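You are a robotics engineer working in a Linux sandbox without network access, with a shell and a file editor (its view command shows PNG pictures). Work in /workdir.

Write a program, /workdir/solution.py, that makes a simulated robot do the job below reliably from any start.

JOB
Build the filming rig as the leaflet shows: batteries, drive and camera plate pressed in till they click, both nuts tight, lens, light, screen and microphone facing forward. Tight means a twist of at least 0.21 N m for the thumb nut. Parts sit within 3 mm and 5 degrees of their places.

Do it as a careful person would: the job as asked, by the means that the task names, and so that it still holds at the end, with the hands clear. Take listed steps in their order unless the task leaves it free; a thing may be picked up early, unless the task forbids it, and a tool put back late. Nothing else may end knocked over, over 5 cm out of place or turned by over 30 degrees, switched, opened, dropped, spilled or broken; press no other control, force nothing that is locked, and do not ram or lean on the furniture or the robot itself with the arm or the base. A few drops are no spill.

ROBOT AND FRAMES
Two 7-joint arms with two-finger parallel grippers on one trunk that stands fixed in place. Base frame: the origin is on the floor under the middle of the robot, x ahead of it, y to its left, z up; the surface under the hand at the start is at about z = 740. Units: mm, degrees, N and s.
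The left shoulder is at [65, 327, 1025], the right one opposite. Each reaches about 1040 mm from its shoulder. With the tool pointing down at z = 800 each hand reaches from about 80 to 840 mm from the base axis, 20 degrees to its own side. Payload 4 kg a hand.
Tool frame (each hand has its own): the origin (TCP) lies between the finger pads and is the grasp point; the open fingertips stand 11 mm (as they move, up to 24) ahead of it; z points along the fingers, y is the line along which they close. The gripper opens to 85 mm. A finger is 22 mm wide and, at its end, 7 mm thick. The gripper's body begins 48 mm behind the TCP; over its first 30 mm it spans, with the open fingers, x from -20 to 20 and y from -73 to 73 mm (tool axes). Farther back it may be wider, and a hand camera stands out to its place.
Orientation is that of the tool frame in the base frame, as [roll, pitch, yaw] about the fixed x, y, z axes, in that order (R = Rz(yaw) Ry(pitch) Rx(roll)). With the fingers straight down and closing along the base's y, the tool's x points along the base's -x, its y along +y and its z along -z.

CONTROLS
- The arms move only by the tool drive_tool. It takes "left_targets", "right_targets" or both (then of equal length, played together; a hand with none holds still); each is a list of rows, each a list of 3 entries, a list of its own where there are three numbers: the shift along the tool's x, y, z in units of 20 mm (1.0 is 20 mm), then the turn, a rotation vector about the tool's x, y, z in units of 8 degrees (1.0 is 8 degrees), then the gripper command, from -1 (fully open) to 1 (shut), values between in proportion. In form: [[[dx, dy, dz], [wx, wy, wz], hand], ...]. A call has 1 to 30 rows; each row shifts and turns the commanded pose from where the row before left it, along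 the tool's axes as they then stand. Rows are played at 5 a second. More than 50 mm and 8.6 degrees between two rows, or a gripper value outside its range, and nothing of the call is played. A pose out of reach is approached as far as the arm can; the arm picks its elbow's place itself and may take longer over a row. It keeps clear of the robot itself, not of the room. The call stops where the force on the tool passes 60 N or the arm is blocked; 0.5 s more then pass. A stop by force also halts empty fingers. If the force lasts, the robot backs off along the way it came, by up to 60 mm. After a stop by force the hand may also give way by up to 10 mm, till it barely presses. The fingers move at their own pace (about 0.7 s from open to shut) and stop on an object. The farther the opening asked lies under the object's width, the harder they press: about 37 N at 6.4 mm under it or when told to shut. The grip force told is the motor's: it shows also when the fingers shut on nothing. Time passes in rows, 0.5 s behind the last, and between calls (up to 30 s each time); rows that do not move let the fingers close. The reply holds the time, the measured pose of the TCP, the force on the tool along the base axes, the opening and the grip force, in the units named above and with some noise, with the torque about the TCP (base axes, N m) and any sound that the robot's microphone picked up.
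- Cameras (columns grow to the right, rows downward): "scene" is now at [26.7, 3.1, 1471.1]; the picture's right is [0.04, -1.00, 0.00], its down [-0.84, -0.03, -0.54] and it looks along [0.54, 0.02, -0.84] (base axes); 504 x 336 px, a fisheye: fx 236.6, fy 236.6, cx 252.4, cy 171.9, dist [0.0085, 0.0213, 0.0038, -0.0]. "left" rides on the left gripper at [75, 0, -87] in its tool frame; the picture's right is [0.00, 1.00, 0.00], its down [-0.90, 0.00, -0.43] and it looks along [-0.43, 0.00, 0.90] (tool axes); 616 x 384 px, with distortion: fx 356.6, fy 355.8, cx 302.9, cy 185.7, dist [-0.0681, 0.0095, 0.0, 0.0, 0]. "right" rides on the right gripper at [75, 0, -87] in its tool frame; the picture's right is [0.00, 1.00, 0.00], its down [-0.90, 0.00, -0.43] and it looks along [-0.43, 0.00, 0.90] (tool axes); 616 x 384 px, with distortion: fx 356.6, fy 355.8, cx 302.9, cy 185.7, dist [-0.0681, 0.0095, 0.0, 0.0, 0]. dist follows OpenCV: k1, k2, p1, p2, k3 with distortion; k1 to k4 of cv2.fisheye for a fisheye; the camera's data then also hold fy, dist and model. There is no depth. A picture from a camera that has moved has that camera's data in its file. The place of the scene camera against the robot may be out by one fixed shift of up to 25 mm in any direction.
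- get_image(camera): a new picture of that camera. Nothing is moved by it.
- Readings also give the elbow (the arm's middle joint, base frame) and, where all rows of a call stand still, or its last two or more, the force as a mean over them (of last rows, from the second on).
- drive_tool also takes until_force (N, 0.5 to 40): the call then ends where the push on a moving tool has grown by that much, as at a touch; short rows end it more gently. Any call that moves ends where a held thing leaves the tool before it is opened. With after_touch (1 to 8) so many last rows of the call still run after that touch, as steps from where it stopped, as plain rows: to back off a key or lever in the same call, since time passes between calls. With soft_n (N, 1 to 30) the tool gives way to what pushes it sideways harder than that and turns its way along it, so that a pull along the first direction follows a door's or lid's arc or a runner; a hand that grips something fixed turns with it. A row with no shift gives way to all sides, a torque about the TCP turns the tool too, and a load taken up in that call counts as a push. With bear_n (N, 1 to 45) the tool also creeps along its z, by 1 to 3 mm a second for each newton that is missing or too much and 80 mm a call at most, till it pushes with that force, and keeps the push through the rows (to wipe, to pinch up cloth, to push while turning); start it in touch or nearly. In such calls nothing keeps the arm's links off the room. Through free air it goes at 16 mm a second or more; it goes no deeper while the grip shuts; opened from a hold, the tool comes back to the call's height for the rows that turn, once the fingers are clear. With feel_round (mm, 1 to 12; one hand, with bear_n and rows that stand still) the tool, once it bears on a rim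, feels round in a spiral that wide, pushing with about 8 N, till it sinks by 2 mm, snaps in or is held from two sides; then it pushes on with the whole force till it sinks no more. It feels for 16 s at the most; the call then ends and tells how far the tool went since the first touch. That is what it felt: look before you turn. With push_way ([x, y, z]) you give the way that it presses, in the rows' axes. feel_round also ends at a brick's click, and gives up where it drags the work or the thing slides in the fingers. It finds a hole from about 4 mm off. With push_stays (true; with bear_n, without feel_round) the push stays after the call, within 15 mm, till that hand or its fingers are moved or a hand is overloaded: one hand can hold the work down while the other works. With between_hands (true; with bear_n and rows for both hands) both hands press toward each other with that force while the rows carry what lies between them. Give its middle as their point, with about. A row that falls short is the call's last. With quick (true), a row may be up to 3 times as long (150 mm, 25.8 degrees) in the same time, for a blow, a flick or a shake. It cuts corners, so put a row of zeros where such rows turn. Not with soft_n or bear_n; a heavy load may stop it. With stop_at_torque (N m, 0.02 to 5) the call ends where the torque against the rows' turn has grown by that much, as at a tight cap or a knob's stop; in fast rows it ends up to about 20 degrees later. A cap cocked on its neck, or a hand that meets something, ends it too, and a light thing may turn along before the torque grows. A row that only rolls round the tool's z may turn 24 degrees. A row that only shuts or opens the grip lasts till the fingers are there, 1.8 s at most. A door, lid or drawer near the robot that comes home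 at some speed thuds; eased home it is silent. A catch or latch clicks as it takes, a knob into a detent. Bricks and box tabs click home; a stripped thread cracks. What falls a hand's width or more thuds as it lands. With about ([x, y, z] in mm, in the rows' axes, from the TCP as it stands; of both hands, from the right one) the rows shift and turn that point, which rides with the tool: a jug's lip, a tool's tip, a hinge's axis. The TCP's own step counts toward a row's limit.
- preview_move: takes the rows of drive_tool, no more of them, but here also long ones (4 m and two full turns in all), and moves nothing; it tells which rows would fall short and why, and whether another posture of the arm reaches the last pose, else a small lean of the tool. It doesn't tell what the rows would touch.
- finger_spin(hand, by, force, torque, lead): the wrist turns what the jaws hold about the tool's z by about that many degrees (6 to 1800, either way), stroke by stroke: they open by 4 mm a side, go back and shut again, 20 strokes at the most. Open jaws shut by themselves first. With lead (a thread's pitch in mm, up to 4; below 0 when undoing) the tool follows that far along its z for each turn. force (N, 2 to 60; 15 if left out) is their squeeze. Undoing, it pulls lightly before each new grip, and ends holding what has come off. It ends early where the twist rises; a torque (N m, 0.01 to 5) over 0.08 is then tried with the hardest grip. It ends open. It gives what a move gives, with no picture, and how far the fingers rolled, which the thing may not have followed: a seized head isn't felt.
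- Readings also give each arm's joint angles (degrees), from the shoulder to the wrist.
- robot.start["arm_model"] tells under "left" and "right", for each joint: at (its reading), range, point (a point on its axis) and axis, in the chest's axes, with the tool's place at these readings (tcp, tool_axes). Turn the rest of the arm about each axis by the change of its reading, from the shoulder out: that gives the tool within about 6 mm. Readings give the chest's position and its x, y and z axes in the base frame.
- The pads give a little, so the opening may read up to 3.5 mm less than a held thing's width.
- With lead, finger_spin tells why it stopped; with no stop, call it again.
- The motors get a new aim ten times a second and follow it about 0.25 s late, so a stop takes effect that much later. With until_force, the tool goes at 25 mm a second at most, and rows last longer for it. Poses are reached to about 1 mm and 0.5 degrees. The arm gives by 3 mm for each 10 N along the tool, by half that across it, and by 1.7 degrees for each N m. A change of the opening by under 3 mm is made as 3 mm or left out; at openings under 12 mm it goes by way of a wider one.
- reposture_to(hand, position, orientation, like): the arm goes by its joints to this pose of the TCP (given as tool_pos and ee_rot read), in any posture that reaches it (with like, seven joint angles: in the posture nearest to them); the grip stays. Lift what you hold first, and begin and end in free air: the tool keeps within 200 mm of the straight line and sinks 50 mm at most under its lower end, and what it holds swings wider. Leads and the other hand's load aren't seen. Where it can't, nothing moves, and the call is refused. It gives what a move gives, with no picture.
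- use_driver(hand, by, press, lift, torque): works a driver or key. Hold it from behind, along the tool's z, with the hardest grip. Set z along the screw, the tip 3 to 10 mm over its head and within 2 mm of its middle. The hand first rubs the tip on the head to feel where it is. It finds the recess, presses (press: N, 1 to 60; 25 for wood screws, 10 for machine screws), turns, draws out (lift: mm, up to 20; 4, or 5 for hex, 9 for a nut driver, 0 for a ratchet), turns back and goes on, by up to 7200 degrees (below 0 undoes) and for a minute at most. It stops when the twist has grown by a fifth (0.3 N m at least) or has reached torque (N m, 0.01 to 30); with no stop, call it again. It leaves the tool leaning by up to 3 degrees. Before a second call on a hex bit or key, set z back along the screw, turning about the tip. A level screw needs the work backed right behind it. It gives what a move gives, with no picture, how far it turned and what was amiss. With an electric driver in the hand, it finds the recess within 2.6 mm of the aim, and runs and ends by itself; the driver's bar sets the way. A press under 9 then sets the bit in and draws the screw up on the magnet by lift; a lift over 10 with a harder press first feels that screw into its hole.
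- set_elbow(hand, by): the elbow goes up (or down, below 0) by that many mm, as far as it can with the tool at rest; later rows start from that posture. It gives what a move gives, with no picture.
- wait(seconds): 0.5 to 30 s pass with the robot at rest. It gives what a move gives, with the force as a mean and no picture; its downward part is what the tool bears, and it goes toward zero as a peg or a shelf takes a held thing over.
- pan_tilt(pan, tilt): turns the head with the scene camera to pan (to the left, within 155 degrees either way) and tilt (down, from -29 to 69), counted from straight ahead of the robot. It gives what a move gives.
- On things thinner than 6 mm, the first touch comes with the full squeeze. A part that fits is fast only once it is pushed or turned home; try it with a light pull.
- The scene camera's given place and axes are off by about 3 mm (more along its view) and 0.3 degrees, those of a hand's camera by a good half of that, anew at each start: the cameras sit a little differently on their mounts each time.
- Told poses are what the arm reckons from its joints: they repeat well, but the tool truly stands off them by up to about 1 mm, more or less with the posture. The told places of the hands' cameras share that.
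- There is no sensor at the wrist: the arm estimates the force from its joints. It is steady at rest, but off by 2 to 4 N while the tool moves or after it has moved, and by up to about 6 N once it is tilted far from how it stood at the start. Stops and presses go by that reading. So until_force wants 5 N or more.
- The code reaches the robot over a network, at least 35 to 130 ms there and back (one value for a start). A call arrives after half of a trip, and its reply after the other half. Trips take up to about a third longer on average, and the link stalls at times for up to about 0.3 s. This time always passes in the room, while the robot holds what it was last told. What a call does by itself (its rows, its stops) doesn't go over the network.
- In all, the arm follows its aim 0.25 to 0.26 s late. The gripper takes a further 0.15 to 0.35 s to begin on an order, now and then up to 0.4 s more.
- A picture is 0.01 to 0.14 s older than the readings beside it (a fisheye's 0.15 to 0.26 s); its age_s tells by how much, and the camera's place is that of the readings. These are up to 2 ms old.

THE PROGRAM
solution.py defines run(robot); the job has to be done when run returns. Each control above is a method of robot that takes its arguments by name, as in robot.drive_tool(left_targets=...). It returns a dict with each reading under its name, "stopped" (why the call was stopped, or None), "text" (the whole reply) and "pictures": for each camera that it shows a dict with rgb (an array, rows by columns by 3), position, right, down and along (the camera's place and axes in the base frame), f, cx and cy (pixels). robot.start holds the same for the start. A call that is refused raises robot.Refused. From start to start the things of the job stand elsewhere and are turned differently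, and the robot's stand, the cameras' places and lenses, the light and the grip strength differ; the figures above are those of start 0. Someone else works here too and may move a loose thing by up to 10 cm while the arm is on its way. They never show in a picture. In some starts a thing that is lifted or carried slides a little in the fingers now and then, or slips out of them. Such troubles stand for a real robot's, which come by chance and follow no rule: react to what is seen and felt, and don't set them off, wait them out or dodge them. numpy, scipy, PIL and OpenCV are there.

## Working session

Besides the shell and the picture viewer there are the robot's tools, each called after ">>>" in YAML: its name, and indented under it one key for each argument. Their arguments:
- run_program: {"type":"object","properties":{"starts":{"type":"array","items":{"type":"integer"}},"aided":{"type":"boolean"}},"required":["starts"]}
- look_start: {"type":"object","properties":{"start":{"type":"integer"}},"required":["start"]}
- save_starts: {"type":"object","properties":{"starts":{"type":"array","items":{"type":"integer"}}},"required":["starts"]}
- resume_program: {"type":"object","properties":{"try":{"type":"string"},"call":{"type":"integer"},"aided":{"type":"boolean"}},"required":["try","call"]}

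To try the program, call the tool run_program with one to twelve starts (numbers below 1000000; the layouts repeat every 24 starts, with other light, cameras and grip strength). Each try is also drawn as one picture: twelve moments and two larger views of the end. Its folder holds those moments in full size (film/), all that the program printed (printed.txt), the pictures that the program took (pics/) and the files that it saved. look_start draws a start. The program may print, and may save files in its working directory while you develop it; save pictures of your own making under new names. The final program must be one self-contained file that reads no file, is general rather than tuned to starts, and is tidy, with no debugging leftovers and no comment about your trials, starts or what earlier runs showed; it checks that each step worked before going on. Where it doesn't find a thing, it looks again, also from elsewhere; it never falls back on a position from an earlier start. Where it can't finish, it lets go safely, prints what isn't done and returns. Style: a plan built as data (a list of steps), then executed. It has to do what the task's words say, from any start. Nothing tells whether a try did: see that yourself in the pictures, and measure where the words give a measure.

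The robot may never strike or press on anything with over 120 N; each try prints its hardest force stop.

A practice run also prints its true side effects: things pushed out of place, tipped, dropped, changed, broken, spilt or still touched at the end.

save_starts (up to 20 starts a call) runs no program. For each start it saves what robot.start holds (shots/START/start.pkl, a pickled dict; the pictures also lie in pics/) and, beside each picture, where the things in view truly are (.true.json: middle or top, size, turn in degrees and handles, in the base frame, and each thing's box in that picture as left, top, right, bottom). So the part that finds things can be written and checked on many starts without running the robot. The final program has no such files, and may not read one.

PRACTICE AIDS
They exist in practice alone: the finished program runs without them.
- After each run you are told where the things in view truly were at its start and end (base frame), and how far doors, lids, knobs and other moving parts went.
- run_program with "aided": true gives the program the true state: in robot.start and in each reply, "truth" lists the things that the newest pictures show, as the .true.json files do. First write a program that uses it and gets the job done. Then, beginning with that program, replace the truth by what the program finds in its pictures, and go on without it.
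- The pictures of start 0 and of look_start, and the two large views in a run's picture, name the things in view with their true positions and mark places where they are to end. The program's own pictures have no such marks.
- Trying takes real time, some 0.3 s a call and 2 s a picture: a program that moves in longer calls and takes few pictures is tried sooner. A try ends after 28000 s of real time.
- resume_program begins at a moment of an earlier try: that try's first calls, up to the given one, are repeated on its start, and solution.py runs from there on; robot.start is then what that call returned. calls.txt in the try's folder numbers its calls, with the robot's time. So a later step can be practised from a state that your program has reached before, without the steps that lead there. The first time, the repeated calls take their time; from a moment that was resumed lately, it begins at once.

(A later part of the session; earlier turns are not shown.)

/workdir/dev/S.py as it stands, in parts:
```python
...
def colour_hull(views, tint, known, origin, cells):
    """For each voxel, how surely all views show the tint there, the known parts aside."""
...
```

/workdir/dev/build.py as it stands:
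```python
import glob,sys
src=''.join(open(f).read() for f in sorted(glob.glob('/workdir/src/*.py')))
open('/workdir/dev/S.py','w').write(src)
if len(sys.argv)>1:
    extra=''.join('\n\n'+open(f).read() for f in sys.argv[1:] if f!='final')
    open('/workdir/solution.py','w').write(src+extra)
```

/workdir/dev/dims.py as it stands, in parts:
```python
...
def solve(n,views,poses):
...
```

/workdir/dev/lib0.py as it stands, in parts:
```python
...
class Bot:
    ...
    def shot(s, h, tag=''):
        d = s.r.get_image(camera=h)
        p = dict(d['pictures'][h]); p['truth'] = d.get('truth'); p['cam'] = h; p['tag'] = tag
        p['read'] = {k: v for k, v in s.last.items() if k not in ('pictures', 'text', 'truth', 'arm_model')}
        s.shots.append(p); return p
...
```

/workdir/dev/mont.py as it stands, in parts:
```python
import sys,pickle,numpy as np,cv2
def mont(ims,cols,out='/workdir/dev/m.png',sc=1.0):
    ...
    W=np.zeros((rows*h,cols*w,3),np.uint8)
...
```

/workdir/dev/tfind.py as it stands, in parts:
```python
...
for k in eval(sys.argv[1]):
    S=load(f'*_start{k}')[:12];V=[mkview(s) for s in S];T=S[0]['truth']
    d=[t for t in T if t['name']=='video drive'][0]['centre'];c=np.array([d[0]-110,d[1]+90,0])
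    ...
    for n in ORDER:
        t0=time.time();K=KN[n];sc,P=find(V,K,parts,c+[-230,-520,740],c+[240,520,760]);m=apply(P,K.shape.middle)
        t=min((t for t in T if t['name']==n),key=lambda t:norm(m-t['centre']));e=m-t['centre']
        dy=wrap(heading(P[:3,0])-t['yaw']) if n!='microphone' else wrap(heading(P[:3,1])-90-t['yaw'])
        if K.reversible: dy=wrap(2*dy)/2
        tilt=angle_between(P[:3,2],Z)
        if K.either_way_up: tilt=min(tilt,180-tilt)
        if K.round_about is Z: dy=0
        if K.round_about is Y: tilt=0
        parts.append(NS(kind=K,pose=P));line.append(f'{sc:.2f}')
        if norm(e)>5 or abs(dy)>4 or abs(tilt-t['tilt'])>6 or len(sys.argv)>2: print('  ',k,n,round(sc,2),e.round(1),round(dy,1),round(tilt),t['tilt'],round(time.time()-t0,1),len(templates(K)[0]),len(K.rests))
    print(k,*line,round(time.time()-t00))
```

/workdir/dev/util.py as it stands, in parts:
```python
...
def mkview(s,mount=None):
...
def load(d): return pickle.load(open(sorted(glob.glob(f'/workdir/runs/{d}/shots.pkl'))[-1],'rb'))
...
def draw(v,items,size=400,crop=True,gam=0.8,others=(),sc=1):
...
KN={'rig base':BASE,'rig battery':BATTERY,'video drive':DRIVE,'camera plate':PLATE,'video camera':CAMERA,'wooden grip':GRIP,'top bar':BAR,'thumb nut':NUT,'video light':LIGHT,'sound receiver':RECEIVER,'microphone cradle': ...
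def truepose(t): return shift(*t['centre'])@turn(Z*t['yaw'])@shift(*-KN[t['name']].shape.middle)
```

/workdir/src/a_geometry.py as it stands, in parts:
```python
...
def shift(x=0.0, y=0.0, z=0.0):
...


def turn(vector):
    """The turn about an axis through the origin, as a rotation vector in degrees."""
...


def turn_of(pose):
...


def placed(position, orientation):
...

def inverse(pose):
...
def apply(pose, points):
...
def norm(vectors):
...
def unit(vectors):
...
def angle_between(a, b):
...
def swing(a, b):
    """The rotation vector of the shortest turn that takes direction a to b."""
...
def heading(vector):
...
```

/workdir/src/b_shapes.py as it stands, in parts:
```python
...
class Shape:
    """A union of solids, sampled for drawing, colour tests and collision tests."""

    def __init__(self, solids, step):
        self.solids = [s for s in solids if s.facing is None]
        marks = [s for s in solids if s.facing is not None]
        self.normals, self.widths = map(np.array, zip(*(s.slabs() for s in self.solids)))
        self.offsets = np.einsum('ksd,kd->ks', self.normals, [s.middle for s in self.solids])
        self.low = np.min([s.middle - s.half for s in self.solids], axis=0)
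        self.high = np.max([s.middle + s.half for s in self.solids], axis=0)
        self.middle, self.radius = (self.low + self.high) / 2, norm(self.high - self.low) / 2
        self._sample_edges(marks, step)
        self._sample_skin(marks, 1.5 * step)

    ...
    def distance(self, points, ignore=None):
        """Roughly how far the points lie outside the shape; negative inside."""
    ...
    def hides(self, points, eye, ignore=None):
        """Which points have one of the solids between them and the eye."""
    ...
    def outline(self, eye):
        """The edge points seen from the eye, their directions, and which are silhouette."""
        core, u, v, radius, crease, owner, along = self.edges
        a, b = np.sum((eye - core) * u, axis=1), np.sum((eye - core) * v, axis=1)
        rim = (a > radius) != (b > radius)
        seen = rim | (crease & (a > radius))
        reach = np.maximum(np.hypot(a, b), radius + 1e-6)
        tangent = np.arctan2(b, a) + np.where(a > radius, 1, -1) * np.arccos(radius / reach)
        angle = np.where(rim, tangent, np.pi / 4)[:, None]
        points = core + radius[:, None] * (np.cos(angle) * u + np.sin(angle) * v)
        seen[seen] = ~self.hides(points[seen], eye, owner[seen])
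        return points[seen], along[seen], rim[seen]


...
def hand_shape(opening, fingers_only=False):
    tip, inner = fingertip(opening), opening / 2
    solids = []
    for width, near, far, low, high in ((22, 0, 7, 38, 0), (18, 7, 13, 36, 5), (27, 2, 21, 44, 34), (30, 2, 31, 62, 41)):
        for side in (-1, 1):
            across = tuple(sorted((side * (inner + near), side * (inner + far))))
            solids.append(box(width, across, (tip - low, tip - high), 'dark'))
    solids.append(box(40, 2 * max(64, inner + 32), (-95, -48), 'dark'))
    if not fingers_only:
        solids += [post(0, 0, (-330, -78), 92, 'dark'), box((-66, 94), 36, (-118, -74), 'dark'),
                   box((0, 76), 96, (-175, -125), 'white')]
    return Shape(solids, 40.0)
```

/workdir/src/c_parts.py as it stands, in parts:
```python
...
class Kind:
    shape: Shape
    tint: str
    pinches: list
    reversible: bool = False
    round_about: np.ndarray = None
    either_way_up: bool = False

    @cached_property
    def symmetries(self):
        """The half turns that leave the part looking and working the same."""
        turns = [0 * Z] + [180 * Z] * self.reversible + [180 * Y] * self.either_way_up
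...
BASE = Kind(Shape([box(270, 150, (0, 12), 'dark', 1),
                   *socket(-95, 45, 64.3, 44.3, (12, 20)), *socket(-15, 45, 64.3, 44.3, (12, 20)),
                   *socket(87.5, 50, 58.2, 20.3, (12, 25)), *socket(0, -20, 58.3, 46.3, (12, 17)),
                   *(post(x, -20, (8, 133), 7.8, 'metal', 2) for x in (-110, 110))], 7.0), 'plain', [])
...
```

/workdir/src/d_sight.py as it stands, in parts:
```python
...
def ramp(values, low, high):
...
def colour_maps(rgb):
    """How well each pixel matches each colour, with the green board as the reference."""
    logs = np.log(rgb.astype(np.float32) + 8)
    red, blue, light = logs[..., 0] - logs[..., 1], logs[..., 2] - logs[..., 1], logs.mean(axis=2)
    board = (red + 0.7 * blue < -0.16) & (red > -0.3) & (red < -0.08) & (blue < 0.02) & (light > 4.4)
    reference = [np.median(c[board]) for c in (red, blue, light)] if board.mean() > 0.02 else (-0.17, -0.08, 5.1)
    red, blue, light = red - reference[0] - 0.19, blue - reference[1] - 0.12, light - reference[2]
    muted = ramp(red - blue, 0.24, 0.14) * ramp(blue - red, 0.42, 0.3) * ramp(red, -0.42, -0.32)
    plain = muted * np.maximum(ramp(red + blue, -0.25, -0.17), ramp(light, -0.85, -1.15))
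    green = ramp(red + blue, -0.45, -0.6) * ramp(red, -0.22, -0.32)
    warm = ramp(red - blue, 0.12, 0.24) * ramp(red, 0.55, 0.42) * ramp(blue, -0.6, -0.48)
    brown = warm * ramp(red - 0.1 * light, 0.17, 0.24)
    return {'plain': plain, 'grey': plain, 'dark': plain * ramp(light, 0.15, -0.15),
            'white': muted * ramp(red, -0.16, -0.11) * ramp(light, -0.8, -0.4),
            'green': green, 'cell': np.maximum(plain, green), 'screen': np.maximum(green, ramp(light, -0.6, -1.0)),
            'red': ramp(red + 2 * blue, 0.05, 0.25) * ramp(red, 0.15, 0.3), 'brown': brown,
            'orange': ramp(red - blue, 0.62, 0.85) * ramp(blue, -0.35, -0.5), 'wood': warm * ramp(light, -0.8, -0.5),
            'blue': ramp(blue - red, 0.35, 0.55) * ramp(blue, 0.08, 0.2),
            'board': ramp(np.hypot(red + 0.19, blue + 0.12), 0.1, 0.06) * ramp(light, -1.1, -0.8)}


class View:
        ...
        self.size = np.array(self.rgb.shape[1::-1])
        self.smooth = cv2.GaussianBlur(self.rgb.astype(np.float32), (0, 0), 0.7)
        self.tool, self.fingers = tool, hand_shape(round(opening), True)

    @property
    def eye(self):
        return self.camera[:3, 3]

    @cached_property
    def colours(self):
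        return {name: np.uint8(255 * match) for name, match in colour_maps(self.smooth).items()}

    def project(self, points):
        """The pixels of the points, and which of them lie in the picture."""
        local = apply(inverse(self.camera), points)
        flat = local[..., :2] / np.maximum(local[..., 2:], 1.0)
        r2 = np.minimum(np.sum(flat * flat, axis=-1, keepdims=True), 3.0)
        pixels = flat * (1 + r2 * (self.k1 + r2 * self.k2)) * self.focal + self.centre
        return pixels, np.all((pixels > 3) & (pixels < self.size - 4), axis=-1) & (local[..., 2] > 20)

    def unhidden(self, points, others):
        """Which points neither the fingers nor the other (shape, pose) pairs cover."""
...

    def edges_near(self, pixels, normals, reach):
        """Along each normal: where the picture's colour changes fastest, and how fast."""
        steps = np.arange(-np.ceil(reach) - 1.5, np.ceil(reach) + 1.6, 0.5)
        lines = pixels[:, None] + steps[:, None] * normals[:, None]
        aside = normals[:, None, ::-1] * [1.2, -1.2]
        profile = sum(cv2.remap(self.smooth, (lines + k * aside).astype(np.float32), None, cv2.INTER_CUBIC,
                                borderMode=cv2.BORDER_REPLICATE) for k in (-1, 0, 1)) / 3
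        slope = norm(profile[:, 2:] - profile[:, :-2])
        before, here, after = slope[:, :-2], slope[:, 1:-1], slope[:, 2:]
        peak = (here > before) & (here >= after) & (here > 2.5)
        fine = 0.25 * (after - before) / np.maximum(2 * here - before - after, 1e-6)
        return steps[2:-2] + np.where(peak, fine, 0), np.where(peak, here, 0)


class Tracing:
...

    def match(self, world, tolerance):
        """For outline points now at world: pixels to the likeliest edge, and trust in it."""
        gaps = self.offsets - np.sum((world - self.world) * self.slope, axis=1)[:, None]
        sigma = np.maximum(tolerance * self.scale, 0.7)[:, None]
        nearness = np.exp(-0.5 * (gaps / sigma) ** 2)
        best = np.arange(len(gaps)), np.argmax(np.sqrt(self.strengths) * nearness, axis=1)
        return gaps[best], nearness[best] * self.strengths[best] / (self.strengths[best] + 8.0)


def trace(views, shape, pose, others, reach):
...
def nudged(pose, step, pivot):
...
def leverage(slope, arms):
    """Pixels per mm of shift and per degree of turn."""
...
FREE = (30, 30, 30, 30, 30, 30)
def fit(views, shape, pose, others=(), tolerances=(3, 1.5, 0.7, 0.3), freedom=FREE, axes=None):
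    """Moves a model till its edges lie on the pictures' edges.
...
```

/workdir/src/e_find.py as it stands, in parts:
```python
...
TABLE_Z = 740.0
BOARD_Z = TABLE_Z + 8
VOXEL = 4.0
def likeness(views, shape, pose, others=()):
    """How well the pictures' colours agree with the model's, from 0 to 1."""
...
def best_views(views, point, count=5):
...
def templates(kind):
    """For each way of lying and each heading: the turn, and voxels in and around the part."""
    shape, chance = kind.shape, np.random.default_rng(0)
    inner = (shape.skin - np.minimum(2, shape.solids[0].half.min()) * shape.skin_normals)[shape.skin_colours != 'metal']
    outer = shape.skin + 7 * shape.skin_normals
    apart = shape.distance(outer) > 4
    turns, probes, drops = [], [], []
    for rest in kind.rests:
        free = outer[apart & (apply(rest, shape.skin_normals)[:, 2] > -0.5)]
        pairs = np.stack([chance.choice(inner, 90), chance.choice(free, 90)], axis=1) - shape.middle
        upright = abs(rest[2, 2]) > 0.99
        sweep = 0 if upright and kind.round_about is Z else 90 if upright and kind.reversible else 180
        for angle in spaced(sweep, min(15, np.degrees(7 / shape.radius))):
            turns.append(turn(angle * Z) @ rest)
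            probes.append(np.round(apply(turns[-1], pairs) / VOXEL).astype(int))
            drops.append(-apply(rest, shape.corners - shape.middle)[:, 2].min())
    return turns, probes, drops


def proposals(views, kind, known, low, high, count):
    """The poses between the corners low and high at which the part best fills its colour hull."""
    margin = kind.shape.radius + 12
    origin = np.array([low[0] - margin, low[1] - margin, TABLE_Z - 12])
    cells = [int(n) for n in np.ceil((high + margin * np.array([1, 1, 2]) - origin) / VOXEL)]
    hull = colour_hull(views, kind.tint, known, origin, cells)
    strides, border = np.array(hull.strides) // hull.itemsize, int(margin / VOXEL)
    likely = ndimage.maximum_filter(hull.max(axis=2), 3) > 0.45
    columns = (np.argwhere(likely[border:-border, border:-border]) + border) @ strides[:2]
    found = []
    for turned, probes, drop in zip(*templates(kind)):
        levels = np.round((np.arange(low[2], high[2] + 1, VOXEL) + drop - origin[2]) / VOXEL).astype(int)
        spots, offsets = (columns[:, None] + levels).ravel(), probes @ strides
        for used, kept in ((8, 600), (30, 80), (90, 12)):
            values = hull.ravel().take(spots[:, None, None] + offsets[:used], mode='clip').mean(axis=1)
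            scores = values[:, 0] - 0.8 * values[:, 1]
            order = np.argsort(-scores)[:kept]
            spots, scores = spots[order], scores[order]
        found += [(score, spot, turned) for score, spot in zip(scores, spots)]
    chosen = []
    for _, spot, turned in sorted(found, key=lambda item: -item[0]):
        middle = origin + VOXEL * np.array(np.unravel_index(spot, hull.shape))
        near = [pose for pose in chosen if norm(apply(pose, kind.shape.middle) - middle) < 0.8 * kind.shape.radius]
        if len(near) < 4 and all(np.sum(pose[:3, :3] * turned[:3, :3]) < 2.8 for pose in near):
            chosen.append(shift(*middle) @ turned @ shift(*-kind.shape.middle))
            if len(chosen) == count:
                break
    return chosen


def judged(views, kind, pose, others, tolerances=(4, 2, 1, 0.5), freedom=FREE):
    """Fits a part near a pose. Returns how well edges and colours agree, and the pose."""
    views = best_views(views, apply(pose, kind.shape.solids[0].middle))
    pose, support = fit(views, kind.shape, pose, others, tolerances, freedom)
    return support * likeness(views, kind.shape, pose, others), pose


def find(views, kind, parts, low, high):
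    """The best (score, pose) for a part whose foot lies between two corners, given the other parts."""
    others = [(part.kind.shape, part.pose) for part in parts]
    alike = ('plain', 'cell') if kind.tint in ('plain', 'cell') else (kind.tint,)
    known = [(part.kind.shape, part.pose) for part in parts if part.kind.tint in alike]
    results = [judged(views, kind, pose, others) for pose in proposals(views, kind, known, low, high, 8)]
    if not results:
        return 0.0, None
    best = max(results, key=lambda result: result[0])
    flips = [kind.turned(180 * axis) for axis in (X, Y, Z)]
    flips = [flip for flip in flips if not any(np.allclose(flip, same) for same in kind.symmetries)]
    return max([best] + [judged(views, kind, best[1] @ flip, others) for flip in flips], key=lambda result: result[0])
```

```bash
cd /workdir; cat >> src/d_sight.py <<'E'


def calibrate(views, shape, pose):
    """Fits a still model and the camera's true seat on the hand to views from several sides."""
    mount, strayed = np.eye(4), np.zeros(12)
    stiffness = np.diag(1 / np.square([*FREE, 1.0, 1.0, 1.0, 0.2, 0.2, 0.2]))
    for tolerance in (4, 3, 2, 1.5, 1, 0.7, 0.5, 0.3, 0.3):
        pivot, matrix, pull = apply(pose, shape.middle), stiffness.copy(), -stiffness @ strayed
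        for t in trace(views, shape, pose, (), 2.5 * tolerance):
            axes = t.view.camera[:3, :3]
            rows = np.hstack([leverage(t.slope, t.world - pivot), -leverage(t.slope @ axes, (t.world - t.view.eye) @ axes)])
            gaps, trust = t.match(t.world, tolerance)
            matrix += rows.T * (trust * t.weight) @ rows
            pull += rows.T @ (trust * t.weight * gaps)
        step = np.linalg.solve(matrix, pull)
        pose, mount = nudged(pose, step[:6], pivot), mount @ shift(*step[6:9]) @ turn(step[9:])
        strayed += step
        for view in views:
            view.camera = view.told @ mount
    return pose, mount
E
python3 - <<'E'
s=open('src/e_find.py').read()
s=s.replace('''        free = outer[apart & (apply(rest, shape.skin_normals)[:, 2] > -0.5)]
        pairs = np.stack([chance.choice(inner, 90), chance.choice(free, 90)], axis=1) - shape.middle
''','''        rise = apply(rest, shape.skin_normals)[:, 2]
        share = apart * np.select([rise > 0.5, rise > -0.5], [0.2 / np.sum(rise > 0.5), 0.8 / np.sum(abs(rise) < 0.5)])
        pairs = np.stack([chance.choice(inner, 90), chance.choice(outer, 90, p=share / share.sum())], axis=1) - shape.middle
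''')
s=s.replace('''    columns = (np.argwhere(likely[border:-border, border:-border]) + border) @ strides[:2]
''','''    pace = 1 if kind.shape.radius < 60 else 2
    columns = (pace * np.argwhere(likely[border:-border:pace, border:-border:pace]) + border) @ strides[:2]
''').replace("np.arange(low[2], high[2] + 1, VOXEL)","np.arange(low[2], high[2] + 1, 2 * VOXEL)").replace("((8, 600), (30, 80), (90, 12))","((14, 600), (40, 80), (90, 12))")
s=s.replace('''    return support * likeness(views, kind.shape, pose, others), pose
''','''    afloat = ramp(apply(pose, kind.shape.corners)[:, 2].min(), TABLE_Z - 12, TABLE_Z - 2)
    usual = 1.0 if kind.tilt(pose) < 35 else 0.88
    return support * likeness(views, kind.shape, pose, others) * afloat * usual, pose
''')
open('src/e_find.py','w').write(s)
s=open('src/c_parts.py').read()
s=s.replace('''    @cached_property
    def rests(self):
        """The distinct ways the part can lie on a table, its upright one first."""
''','''    def tilt(self, pose):
        """How far the part is from standing as it does in the rig."""
        if self.round_about is Y:
            return abs(90 - angle_between(pose[:3, 1], Z))
        return min(angle_between((pose @ same)[:3, 2], Z) for same in self.symmetries)

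    @cached_property
    def rests(self):
        """The distinct ways the part can lie on a table, its upright one first."""
        if not self.pinches or self.round_about is Y:
            return [np.eye(4)]
''')
open('src/c_parts.py','w').write(s)
s=open('dev/tfind.py').read()
s=s.replace("S=load(f'*_start{k}')[:12];V=[mkview(s) for s in S]","S=[s for s in load(f'*_start{k}') if s['tag']!='cal2'];V=[mkview(s) for s in S]")
s=s.replace("m=apply(P,K.shape.middle)\n","""m=apply(P,K.shape.middle)
        if K is BASE:
            for h in ('left','right'):
                W=[v for v in V if v.shot['cam']==h and v.project(P[:3,3])[1]]
                Q,Mt=calibrate(W,K.shape,P);t=[t for t in T if t['name']==n][0]
                if len(sys.argv)>2: print(h,len(W),Mt[:3,3],turn_of(Mt),apply(Q,K.shape.middle)-t['centre'],turn_of(Q@turn(Z*90)),'|',*[(inverse(Q)@fit([v],K.shape,Q)[0])[:3,3].round(1) for v in W[-4:]])
""").replace(" or len(sys.argv)>2: print('  '",": print('  '")
open('dev/tfind.py','w').write(s)
E
python3 dev/build.py; export OMP_NUM_THREADS=1; (python3 dev/tfind.py "range(24,27)" v > /tmp/o1 &  python3 dev/tfind.py "range(27,30)" v > /tmp/o2; wait); cat /tmp/o1 /tmp/o2
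```

```text
left 7 [ 0.83  0.42 -1.45] [-0.04  0.04  0.14] [ 0.34 -0.33  4.75] [-0.06  0.39  1.05] | [ 0.2  0.4 -0.2] [-0.   0.1  0.2] [-0.2 -0.1 -1.8] [ 1.5  0.2 -3.1]
right 7 [0.83 2.1  1.41] [-0.14  0.06 -0.14] [ 0.62 -0.6   1.92] [-0.12  0.46  1.29] | [0.4 1.  1.8] [-0.7  0.  -1.4] [-0.   0.2  0.2] [ 0.  -0.1  0.3]
24 0.36 0.45 0.44 0.35 0.36 0.51 0.42 0.50 0.40 0.46 0.60 0.42 0.41 0.45 0.48 0.47 26
left 7 [-1.63  1.13 -3.12] [-0.17 -0.01 -0.01] [-1.23 -0.25  3.87] [-0.18  0.39 -0.14] | [0.  1.  0.6] [-0.  -0.1  0.1] [-0.7 -0.3 -2.7] [ 1.4  0.4 -2.7]
right 7 [-0.65  0.22 -2.18] [-0.2   0.15  0.16] [-1.2  -0.07  5.27] [-0.25  0.25 -0.14] | [-0.2  0.6  0.8] [-0.8  0.3 -1.4] [0.1 0.2 0.5] [-0.1 -0.2 -0.3]
   25 top bar 0.52 [ 1.2 -0.4  1.2] -0.5 6 17 3.1 348 4
25 0.43 0.49 0.47 0.41 0.37 0.57 0.56 0.48 0.47 0.35 0.52 0.48 0.46 0.53 0.51 0.48 26
left 0 [0. 0. 0.] [0. 0. 0.] [-190.53 -352.93   -0.41] [  1.14   0.43 157.  ] |
right 3 [-0. -0. -0.] [-0.   -0.03 -0.13] [-190.5  -353.25   -1.29] [  1.12   0.65 157.21] | [-1.2  0.7 -0.4] [2.1 0.1 1.5] [-2.5  0.5 -5.5]
   26 rig base 0.16 [-190.5 -352.9   -0.4] 157.0 1 0 4.1 151 1
   26 video drive 0.41 [-0.5  2.   6.6] 1.0 5 0 0.7 88 3
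   26 warm filter 0.33 [-1.3  2.8 -5.4] -0.2 0 0 0.7 60 2
   26 camera plate 0.33 [-0.3  2.7 -1. ] -1.5 12 0 0.8 105 4
   26 microphone cradle 0.29 [-0.6 -3.9  6.5] -0.2 41 0 0.9 154 6
   26 thumb nut 0.34 [-0.1  4.4  4.5] 0 26 0 0.4 1 1
   26 thumb nut 0.24 [-0.4  3.  -5.3] 0 10 26 0.4 1 1
   26 top bar 0.35 [20.8 -3.7  1. ] 0.1 8 8 3.6 348 4
   26 rig battery 0.26 [-76.  -25.3  -3.2] -74.6 162 0 1.4 96 4
   26 sound receiver 0.14 [-74.3 -69.4 -20.5] -94.9 83 0 2.3 248 8
26 0.16 0.41 0.33 0.38 0.28 0.33 0.29 0.34 0.24 0.49 0.35 0.36 0.26 0.59 0.63 0.14 27
left 3 [-0.21 -0.5  -0.07] [ 0.19 -0.04 -0.06] [ 277.95 -112.74    7.24] [-0.79 -3.07 -0.13] | [ 0.4 -0.5  1. ] [ 0.1  0.2 -1.1] [-4.4 -2.  -0.8]
right 3 [0. 0. 0.] [-0.   -0.05 -0.03] [ 277.75 -113.18    5.98] [-0.28 -2.07  0.02] | [-0.1 -0.1  1.3] [ 2.3 -0.2  0.6] [ 2.2 -0.1  1.6]
   27 rig base 0.11 [ 277.4 -113.6    5.8] 0.2 2 0 4.6 151 1
   27 warm filter 0.32 [-0.7 -0.  -7.5] 0.1 1 0 0.8 60 2
   27 microphone cradle 0.22 [-3.2  9.1 17. ] 89.9 83 0 0.8 154 6
   27 video light 0.39 [  2.5 -19.    2.1] 137.0 87 0 3.2 329 7
27 0.11 0.43 0.32 0.35 0.29 0.38 0.22 0.58 0.49 0.34 0.60 0.42 0.31 0.52 0.39 0.34 27
left 7 [-0.27  0.48 -1.34] [-0.15  0.   -0.17] [ 0.16 -0.33  3.92] [-0.17  0.2   0.08] | [ 0.4  0.5 -1.7] [-0.  -0.1  0.2] [-0.8 -0.4 -2.7] [ 0.7 -0.1 -1.4]
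right 7 [0.08 3.24 1.61] [ 0.23  0.11 -0.06] [-0.11 -0.58  7.02] [-0.31  0.01 -0.  ] | [0.2 0.3 0.3] [-0.8  0.2 -1.3] [-0.2  0.4  0.8] [-0.1  0.8 -2. ]
   28 microphone cradle 0.57 [-0.3 -0.7  6.1] 0.2 1 0 1.0 154 6
   28 top bar 0.56 [-0.7 -0.6  5.2] -0.3 15 15 3.2 348 4
   28 microphone 0.3 [ -88.2 -282.5    6.9] -147.3 0 1 1.1 60 1
   28 video light 0.31 [-0.8 -1.   8.9] -0.7 1 0 2.5 329 7
   28 sound receiver 0.55 [4.5 0.1 1.9] 178.9 9 0 1.8 248 8
28 0.48 0.44 0.50 0.46 0.34 0.69 0.57 0.46 0.40 0.51 0.56 0.58 0.49 0.30 0.31 0.55 25
left 8 [ 0.29 -0.36 -0.26] [ 0.08 -0.06  0.12] [-10.68  -4.3    0.58] [ -1.12  -0.92 126.26] | [-2.5 -1.3 -6.4] [-0.4  0.5 -0.3] [0.8 2.8 0.9] [0.7 2.2 2.2]
right 8 [-0.15 -0.05  0.22] [-0.09 -0.01  0.12] [-9.91 -3.2   2.54] [ -1.5   -0.53 126.25] | [ 1.1  0.4 -0.4] [-0.  -0.5 -0. ] [4.  1.3 7.2] [0.3 1.3 0.4]
   29 rig base 0.12 [-9.9 -3.7  1.6] 133.3 1 0 4.6 151 1
   29 top bar 0.41 [173.7 -27.6   8.5] 83.8 88 12 3.4 348 4
   29 sound receiver 0.21 [  70.  -638.   -23.9] -115.1 81 0 2.5 248 8
29 0.12 0.52 0.37 0.42 0.40 0.40 0.52 0.53 0.45 0.56 0.41 0.54 0.56 0.43 0.57 0.21 28
```

```bash
cd /workdir; cat > dev/t.py <<'E'
from util import *
ims=[]
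for k in (26,27,28,29):
    S=load(f'*_start{k}')[:12];V=[mkview(s) for s in S];T=S[0]['truth']
    d=[t for t in T if t['name']=='video drive'][0]['centre'];c=np.array([d[0]-110,d[1]+90,0])
    H=colour_hull(V,'plain',[],c+[-300,-600,752.],[150,300,3])
    v=V[9];C=v.colours
    ims+=[cv2.resize(v.rgb,(480,300)),cv2.resize(np.dstack([np.maximum(C['brown'],C['wood']//3),C['board']//2+C['green']//2,C['plain']]),(480,300)),cv2.resize(np.uint8(255*H[::-1,::-1]),(480,300))]
mont(ims,3)
E
python3 dev/t.py
```

```text
(no output)
```

View /workdir/dev/m.png

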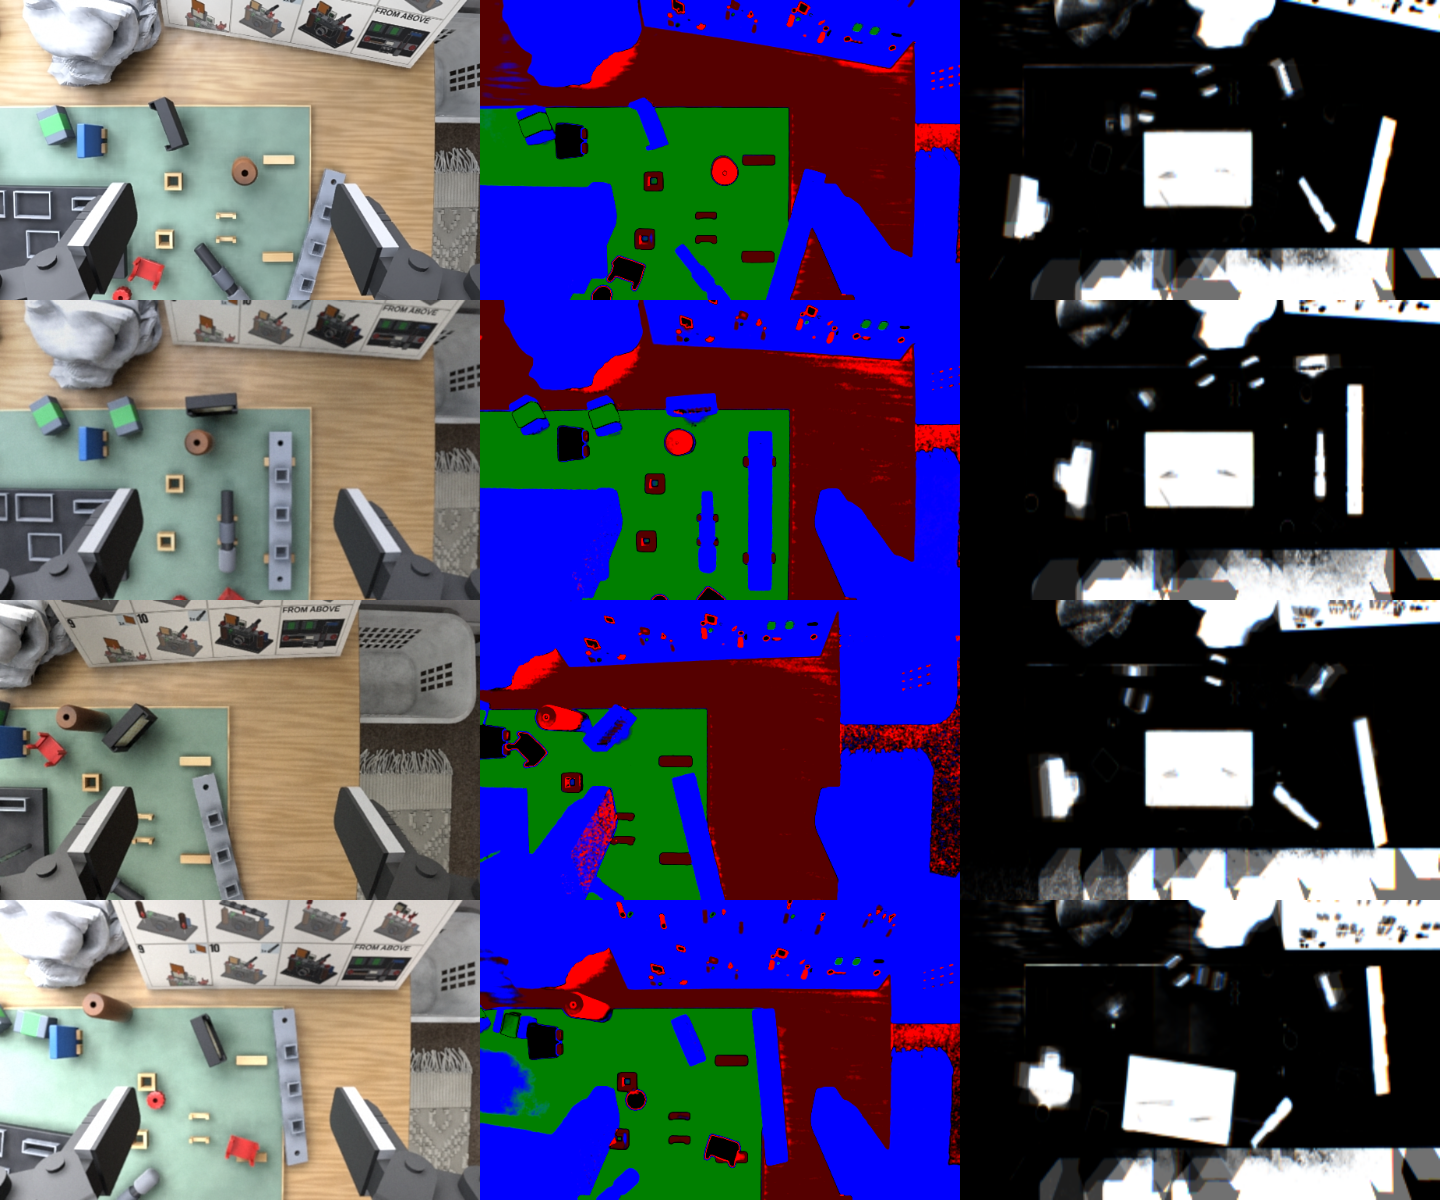

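```bash
cd /workdir
python3 - <<'E'
s=open('src/b_shapes.py').read()
s=s.replace('''    def __init__(self, solids, step):
''','''    def __init__(self, tint, step, solids):
        self.tint = tint
''').replace("return Shape(solids, 40.0)","return Shape('plain', 40.0, solids)")
s=s.replace('''        """The edge points seen from the eye, their directions, and which are silhouette."""''','''        """The edge points seen from the eye: place, direction, outward normal, is silhouette."""''')
s=s.replace('''        points = core + radius[:, None] * (np.cos(angle) * u + np.sin(angle) * v)
''','''        outward = np.cos(angle) * u + np.sin(angle) * v
        points = core + radius[:, None] * outward
''').replace("along[seen], rim[seen]","along[seen], outward[seen], rim[seen]")
open('src/b_shapes.py','w').write(s)
import re
s=open('src/c_parts.py').read()
s=re.sub(r"Kind\(Shape\(\[(.*?)\], (\d\.\d)\),\s+'(\w+)', ",lambda m:f"Kind(\n    Shape('{m[3]}', {m[2]}, [\n        "+re.sub(r'\n\s+','\n        ',m[1])+"]),\n    ",s,flags=re.S)
s=s.replace("    tint: str\n","")
open('src/c_parts.py','w').write(s)
s=open('src/e_find.py').read()
s=s.replace("kind.tint","kind.shape.tint")
open('src/e_find.py','w').write(s)
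s=open('src/d_sight.py').read()
a=s.index("    def edges_near");b=s.index("    def match(")
s=s[:a]+'''    def edges_near(self, pixels, normals, reach, tint):
        """Along each normal: where the colour changes fastest, how fast, and how much the tint fades there."""
        steps = np.arange(-np.ceil(reach) - 2, np.ceil(reach) + 2.1, 0.5)
        lines = np.float32(pixels[:, None] + steps[:, None] * normals[:, None])
        aside = np.float32(normals[:, None, ::-1] * [1.2, -1.2])
        profile = sum(cv2.remap(self.smooth, lines + k * aside, None, cv2.INTER_CUBIC, borderMode=cv2.BORDER_REPLICATE)
                      for k in (-1, 0, 1)) / 3
        tinted = cv2.remap(self.colours[tint], lines, None, cv2.INTER_LINEAR, borderMode=cv2.BORDER_REPLICATE) / 255
        slope = norm(profile[:, 4:-2] - profile[:, 2:-4])
        before, here, after = slope[:, :-2], slope[:, 1:-1], slope[:, 2:]
        peak = (here > before) & (here >= after) & (here > 2.5)
        fine = 0.25 * (after - before) / np.maximum(2 * here - before - after, 1e-6)
        return steps[4:-4] + peak * fine, peak * here, np.maximum(tinted[:, :-8] - tinted[:, 8:], 0)


class Tracing:
    """A model's outline in one view, with the picture's edges that lie near it."""

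    def __init__(self, view, shape, pose, others, reach):
        points, along, outward, rim = shape.outline(apply(inverse(pose), view.eye))
        world = apply(pose, points)
        pixels, keep = view.project(world)
        keep[keep] = view.unhidden(world[keep], others)
        slopes = (view.project(world[:, None] + 0.1 * np.eye(3))[0] - pixels[:, None]) * 10
        tangents, outward = (np.einsum('nji,nj->ni', slopes, v @ pose[:3, :3].T) for v in (along, outward))
        scale = view.focal[0] / norm(world - view.eye)
        length = np.minimum(norm(tangents) / scale, 1)
        normals = unit(tangents[:, ::-1] * [1, -1])
        normals[np.sum(normals * outward, axis=1) < 0] *= -1
        keep &= length > 0.15
        self.view, self.points, self.world, self.rim = view, points[keep], world[keep], rim[keep]
        self.scale, self.weight = scale[keep], length[keep] * np.where(self.rim, 1.0, 0.5)
        self.slope = np.einsum('ni,nji->nj', normals[keep], slopes[keep])
        if keep.any():
            reach = max(3, reach * self.scale.max())
            self.offsets, strengths, fade = view.edges_near(pixels[keep], normals[keep], reach, shape.tint)
            fitting = np.where(self.rim[:, None], (fade + 0.1) / (fade.max(axis=1, keepdims=True) + 0.1), 1 - 0.5 * fade)
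            self.strengths = strengths * fitting ** 2

'''+s[b:]
s=s.replace("ramp(red + blue, -0.25, -0.17)","ramp(red + blue - 0.09 * glare, -0.25, -0.17)").replace("    muted = ramp","    glare = ramp(rgb[..., 1], 205, 240) * ramp(rgb[..., 0], 242, 230)\n    muted = ramp")
open('src/d_sight.py','w').write(s)
E
python3 dev/build.py; cat > dev/t.py <<'E'
from util import *
for k in (26,29):
    S=load(f'*_start{k}')[:12];V=[mkview(s) for s in S];T=S[0]['truth']
    d=[t for t in T if t['name']=='video drive'][0]['centre'];c=np.array([d[0]-110,d[1]+90,0])
    B=truepose(T[0])
    for P in proposals(V,BASE,[],c+[-230,-520,740],c+[240,520,760],4):
        sc,Q=judged(V,BASE,P,[]);print((inverse(B)@P)[:3,3],turn_of(inverse(B)@P),round(sc,2),(inverse(B)@Q)[:3,3],turn_of(inverse(B)@Q))
E
python3 dev/t.py
```

```text
[ 360.14 -190.14    2.  ] [ -0.    -0.   -91.19] 0.14 [ 357.01 -186.75    7.47] [ -1.29   2.05 -90.85]
[ 352.14 -182.14   -6.  ] [  0.     0.   159.14] 0.14 [ 352.95 -181.51   -3.68] [ -1.42  -3.26 159.06]
[ 352.14 -190.14   10.  ] [ 0.    0.   92.38] 0.15 [ 351.42 -188.57   12.67] [ 0.01  0.55 91.7 ]
[ 0.14  9.86 -6.  ] [  0.     0.   -53.05] 0.09 [ 1.57  9.83 -4.52] [ -1.54   0.   -53.46]
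[359.09 383.48  -6.  ] [  0.     0.   108.92] 0.06 [359.8  384.62  -2.81] [ -4.11  -0.52 109.64]
[ 21.82 -20.64   2.  ] [ 0.    0.   20.71] 0.14 [ 21.13 -19.33   0.28] [ 2.64  0.07 19.73]
[ 3.99 -6.71  2.  ] [  -0.     -0.   -131.87] 0.11 [ 2.98 -6.64  1.34] [  -1.76    0.93 -132.29]
[446.43 394.2    2.  ] [  0.     0.   -41.28] 0.11 [446.02 394.21   3.32] [ -0.83  -0.17 -41.47]
```

```bash
cd /workdir; python3 - <<'E'
s=open('src/e_find.py').read()
a=s.index("    inner = (shape.skin");b=s.index("        pairs = np.stack")
s=s[:a]+'''    skin, normals = (a[shape.skin_colours != 'metal'] for a in (shape.skin, shape.skin_normals))
    inner, outer = skin - min(2, shape.solids[0].half.min()) * normals, skin + 7 * normals
    turns, probes, drops = [], [], []
    for rest in kind.rests:
        beside = ~(shape.hides(outer, 1e4 * rest[2, :3]) | shape.hides(outer, -1e4 * rest[2, :3]))
        above = normals @ rest[2, :3] > 0.5
        share = (shape.distance(outer) > 4) * (0.8 * beside / beside.sum() + 0.2 * above / above.sum())
'''+s[b:]
a=s.index("def judged");b=s.index("def find(")
s=s[:a]+'''def lowest(kind, pose):
    return apply(pose, kind.shape.corners)[:, 2].min()


def levelled(kind, pose):
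    """The nearest pose in which the part stands exactly as it does in the rig."""
    if kind.round_about is Y:
        flat = turn((heading(pose[:3, 1]) - 90) * Z)
    else:
        pose = max((pose @ same for same in kind.symmetries), key=lambda p: p[2, 2])
        flat = turn(swing(pose[:3, 2], Z)) @ pose
    return placed(apply(pose, kind.shape.middle), flat) @ shift(*-kind.shape.middle)


def judged(views, kind, pose, others, tolerances=(4, 2, 1, 0.5)):
    """Fits a loose part near a pose. Returns how well edges and colours agree, and the pose."""
    shape = kind.shape
    views = best_views(views, apply(pose, shape.solids[0].middle))
    results = [fit(views, shape, pose, others, tolerances)] if kind.pinches else []
    if min(kind.tilt(p) for p in [pose] + [r[0] for r in results]) < 8:
        standing = levelled(kind, results[0][0] if results and kind.tilt(results[0][0]) < 8 else pose)
        height = lowest(kind, standing)
        standing[2, 3] += (BOARD_Z - height) * (abs(height - BOARD_Z) < 9)
        standing, support = fit(views, shape, standing, others, tolerances, (30, 30, 0.3, 1e-3, 1e-3, 30))
        results.append((standing, support * 1.05))
    pose, support = max(results, key=lambda result: result[1])
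    afloat = ramp(lowest(kind, pose), TABLE_Z - 12, TABLE_Z - 2)
    usual = 1.0 if kind.tilt(pose) < 35 else 0.9
    return support * likeness(views, shape, pose, others) * afloat * usual, pose


'''+s[b:]
open('src/e_find.py','w').write(s)
E
python3 dev/build.py; export OMP_NUM_THREADS=1; (python3 dev/tfind.py "range(24,27)" v > /tmp/o1 &  python3 dev/tfind.py "range(27,30)" v > /tmp/o2; wait); cat /tmp/o1 /tmp/o2
```

```text
Traceback (most recent call last):
  File "/workdir/dev/tfind.py", line 9, in <module>
    t0=time.time();K=KN[n];sc,P=find(V,K,parts,c+[-230,-520,740],c+[240,520,760]);m=apply(P,K.shape.middle)
                                ~~~~^^^^^^^^^^^^^^^^^^^^^^^^^^^^^^^^^^^^^^^^^^^^^
  File "/workdir/dev/S.py", line 751, in find
    return max([best] + [judged(views, kind, best[1] @ flip, others) for flip in flips], key=lambda result: result[0])
                         ~~~~~~^^^^^^^^^^^^^^^^^^^^^^^^^^^^^^^^^^^^^
  File "/workdir/dev/S.py", line 734, in judged
    pose, support = max(results, key=lambda result: result[1])
                    ~~~^^^^^^^^^^^^^^^^^^^^^^^^^^^^^^^^^^^^^^^
ValueError: max() iterable argument is empty
Traceback (most recent call last):
  File "/workdir/dev/tfind.py", line 9, in <module>
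    t0=time.time();K=KN[n];sc,P=find(V,K,parts,c+[-230,-520,740],c+[240,520,760]);m=apply(P,K.shape.middle)
                                ~~~~^^^^^^^^^^^^^^^^^^^^^^^^^^^^^^^^^^^^^^^^^^^^^
  File "/workdir/dev/S.py", line 751, in find
    return max([best] + [judged(views, kind, best[1] @ flip, others) for flip in flips], key=lambda result: result[0])
                         ~~~~~~^^^^^^^^^^^^^^^^^^^^^^^^^^^^^^^^^^^^^
  File "/workdir/dev/S.py", line 734, in judged
    pose, support = max(results, key=lambda result: result[1])
                    ~~~^^^^^^^^^^^^^^^^^^^^^^^^^^^^^^^^^^^^^^^
ValueError: max() iterable argument is empty
```

```bash
cd /workdir; sed -i 's/tolerances)\] if kind.pinches else \[\]/tolerances)] if kind.pinches or kind.tilt(pose) >= 8 else []/' src/e_find.py
python3 dev/build.py; export OMP_NUM_THREADS=1; (python3 dev/tfind.py "range(24,27)" v > /tmp/o1 &  python3 dev/tfind.py "range(27,30)" v > /tmp/o2; wait); cat /tmp/o1 /tmp/o2
```

```text
left 7 [ 0.86  0.63 -0.29] [0.07 0.04 0.12] [ 0.85 -0.35  3.98] [0.06 0.27 0.85] | [ 0.3  0.  -0.3] [-0.1  0.2 -0.4] [ 0.2  0.7 -0.1] [-0.5 -0.5  1.2]
right 7 [0.94 2.76 0.4 ] [-0.13  0.04 -0.1 ] [ 0.74 -0.78  3.82] [-0.02  0.14  1.04] | [0.1 0.1 1.1] [-0.8 -0.4 -1.9] [-0.1 -0.1 -0.1] [-0.   0.2 -0.2]
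   24 warm filter 0.29 [-0.2  0.7 -5. ] -0.1 0 0 0.8 60 2
24 0.31 0.45 0.29 0.29 0.28 0.58 0.49 0.51 0.39 0.42 0.56 0.42 0.40 0.42 0.42 0.46 25
left 7 [-1.97  1.32 -2.24] [-0.11  0.04 -0.07] [-0.68 -0.26  3.63] [-0.06  0.15 -0.33] | [ 0.2  0.4 -0.1] [ 0.   0.1 -0.4] [-0.2  0.5 -0.4] [0.  0.  0.2]
right 7 [-0.47 -0.73 -0.93] [-0.27  0.09  0.09] [-1.1  -0.23  4.41] [-0.06  0.06 -0.19] | [-0.1  0.3  0.7] [-0.5  0.2 -1.2] [ 0.  -0.2 -0.1] [-0.1  0.1  0.1]
25 0.40 0.47 0.30 0.36 0.34 0.53 0.56 0.49 0.49 0.32 0.66 0.45 0.43 0.54 0.53 0.45 26
left 6 [1.33 0.41 0.39] [ 0.16  0.15 -0.06] [-0.1   1.11  2.54] [-0.21 -0.15 -0.1 ] | [-0.5 -0.3  1.6] [ 0.6  0.5 -1.3] [ 0.1  0.6 -0.4] [-0.9 -0.3  0.7]
right 8 [1.05 2.45 3.12] [ 0.05 -0.01 -0.17] [0.21 1.11 4.18] [ 0.17  0.29 -0.2 ] | [0.5 0.  0.6] [-2.1  1.1 -3.3] [ 0.  -0.   0.2] [ 0.4  0.5 -1.1]
   26 warm filter 0.33 [-1.1  3.  -4.3] -0.5 0 0 0.9 60 2
   26 camera plate 0.43 [-0.2  1.5 -6.6] 0.5 179 0 0.8 105 4
   26 video camera 0.45 [-0.4  2.9 -4.4] 0.3 1 0 3.0 630 9
26 0.33 0.60 0.33 0.33 0.31 0.43 0.57 0.61 0.49 0.45 0.62 0.55 0.39 0.60 0.58 0.39 25
left 6 [ 1.53 -1.   -1.9 ] [0.12 0.04 0.01] [ 0.83 -0.82  1.62] [-0.27 -0.28 -0.13] | [-0.7 -0.1  1.7] [ 1.1  0.4 -1.2] [ 0.   0.5 -0.3] [ 0.4 -1.  -0. ]
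right 8 [-0.61  0.52  0.75] [ 0.22 -0.05 -0.03] [ 0.93 -0.83  4.82] [-0.01  0.1  -0.18] | [0.6 0.2 0.7] [-2.6  0.7 -3.8] [-0.1 -0.1  0.2] [ 0.1  0.2 -0.6]
   27 warm filter 0.39 [ 0.1  0.8 -5.7] -0.4 0 0 0.8 60 2
   27 thumb nut 0.55 [ 0.6 -0.7  1.1] 0 6 0 0.4 1 1
27 0.35 0.52 0.39 0.32 0.29 0.38 0.59 0.55 0.40 0.34 0.56 0.52 0.44 0.49 0.43 0.41 24
left 7 [-0.42  0.89 -1.03] [-0.09  0.04 -0.2 ] [ 0.87 -0.38  4.59] [ 0.05  0.27 -0.2 ] | [ 0.1  0.3 -0.7] [-0.   0.4 -0.6] [ 0.2  0.4 -0.4] [-0.4 -0.1  0.6]
right 7 [0.19 1.34 3.64] [ 0.05  0.06 -0.12] [ 0.14 -0.9   5.4 ] [ 0.02 -0.11 -0.13] | [0.2 0.1 0.5] [-0.5  0.1 -1.5] [-0.3 -0.  -0.1] [ 0.  -0.1  0.7]
   28 video camera 0.24 [-146.5 -711.8   20.1] -84.1 79 0 2.6 630 9
   28 video light 0.33 [-0.1 -0.8  6.7] -0.9 1 0 2.5 329 7
28 0.43 0.44 0.38 0.42 0.30 0.65 0.53 0.53 0.51 0.24 0.55 0.56 0.53 0.50 0.33 0.56 25
left 8 [0.91 0.64 1.6 ] [ 0.   -0.02 -0.01] [ 0.23 -0.54  4.6 ] [-0.17 -0.09 -7.38] | [ 0.2 -1.1 -0.6] [-0.4 -0.2 -1. ] [ 0.  -0.1  0.2] [ 0.2  0.3 -0.2]
right 8 [0.7  0.13 0.24] [-0.01 -0.02  0.02] [ 1.49 -0.17  4.63] [ 0.11  0.06 -7.34] | [-1.6 -1.4 -0.8] [-0.1  0.9 -0.8] [-0.2  0.1  0.5] [ 0.   0.5 -0.9]
   29 camera plate 0.44 [ 1.  -0.6 -5.1] 0.1 178 0 0.9 105 4
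29 0.40 0.46 0.34 0.33 0.34 0.44 0.52 0.54 0.52 0.47 0.52 0.46 0.43 0.45 0.54 0.42 25
```

```bash
cd /workdir; cat > dev/t.py <<'E'
from util import *
S=[s for s in load('*_start28') if s['cam']=='right' and s['tag']!='cal2'];V=[mkview(s) for s in S];B=truepose(S[0]['truth'][0])
V=[v for v in V if v.project(B[:3,3])[1]]
Q,M=calibrate(V,BASE.shape,B);print(M[:3,3],(inverse(B)@Q)[:3,3])
v=V[-2];px=v.project(apply(Q,BASE.shape.corners))[0];lo=np.maximum(px.min(0)*3-10,0).astype(int);hi=(px.max(0)*3+10).astype(int)
mont([draw(v,[(BASE.shape,Q)],crop=False,sc=3)[lo[1]:hi[1],lo[0]:hi[0]]],1)
E
python3 dev/t.py
```

```text
[0.19 1.34 3.64] [0.88 0.26 5.4 ]
```

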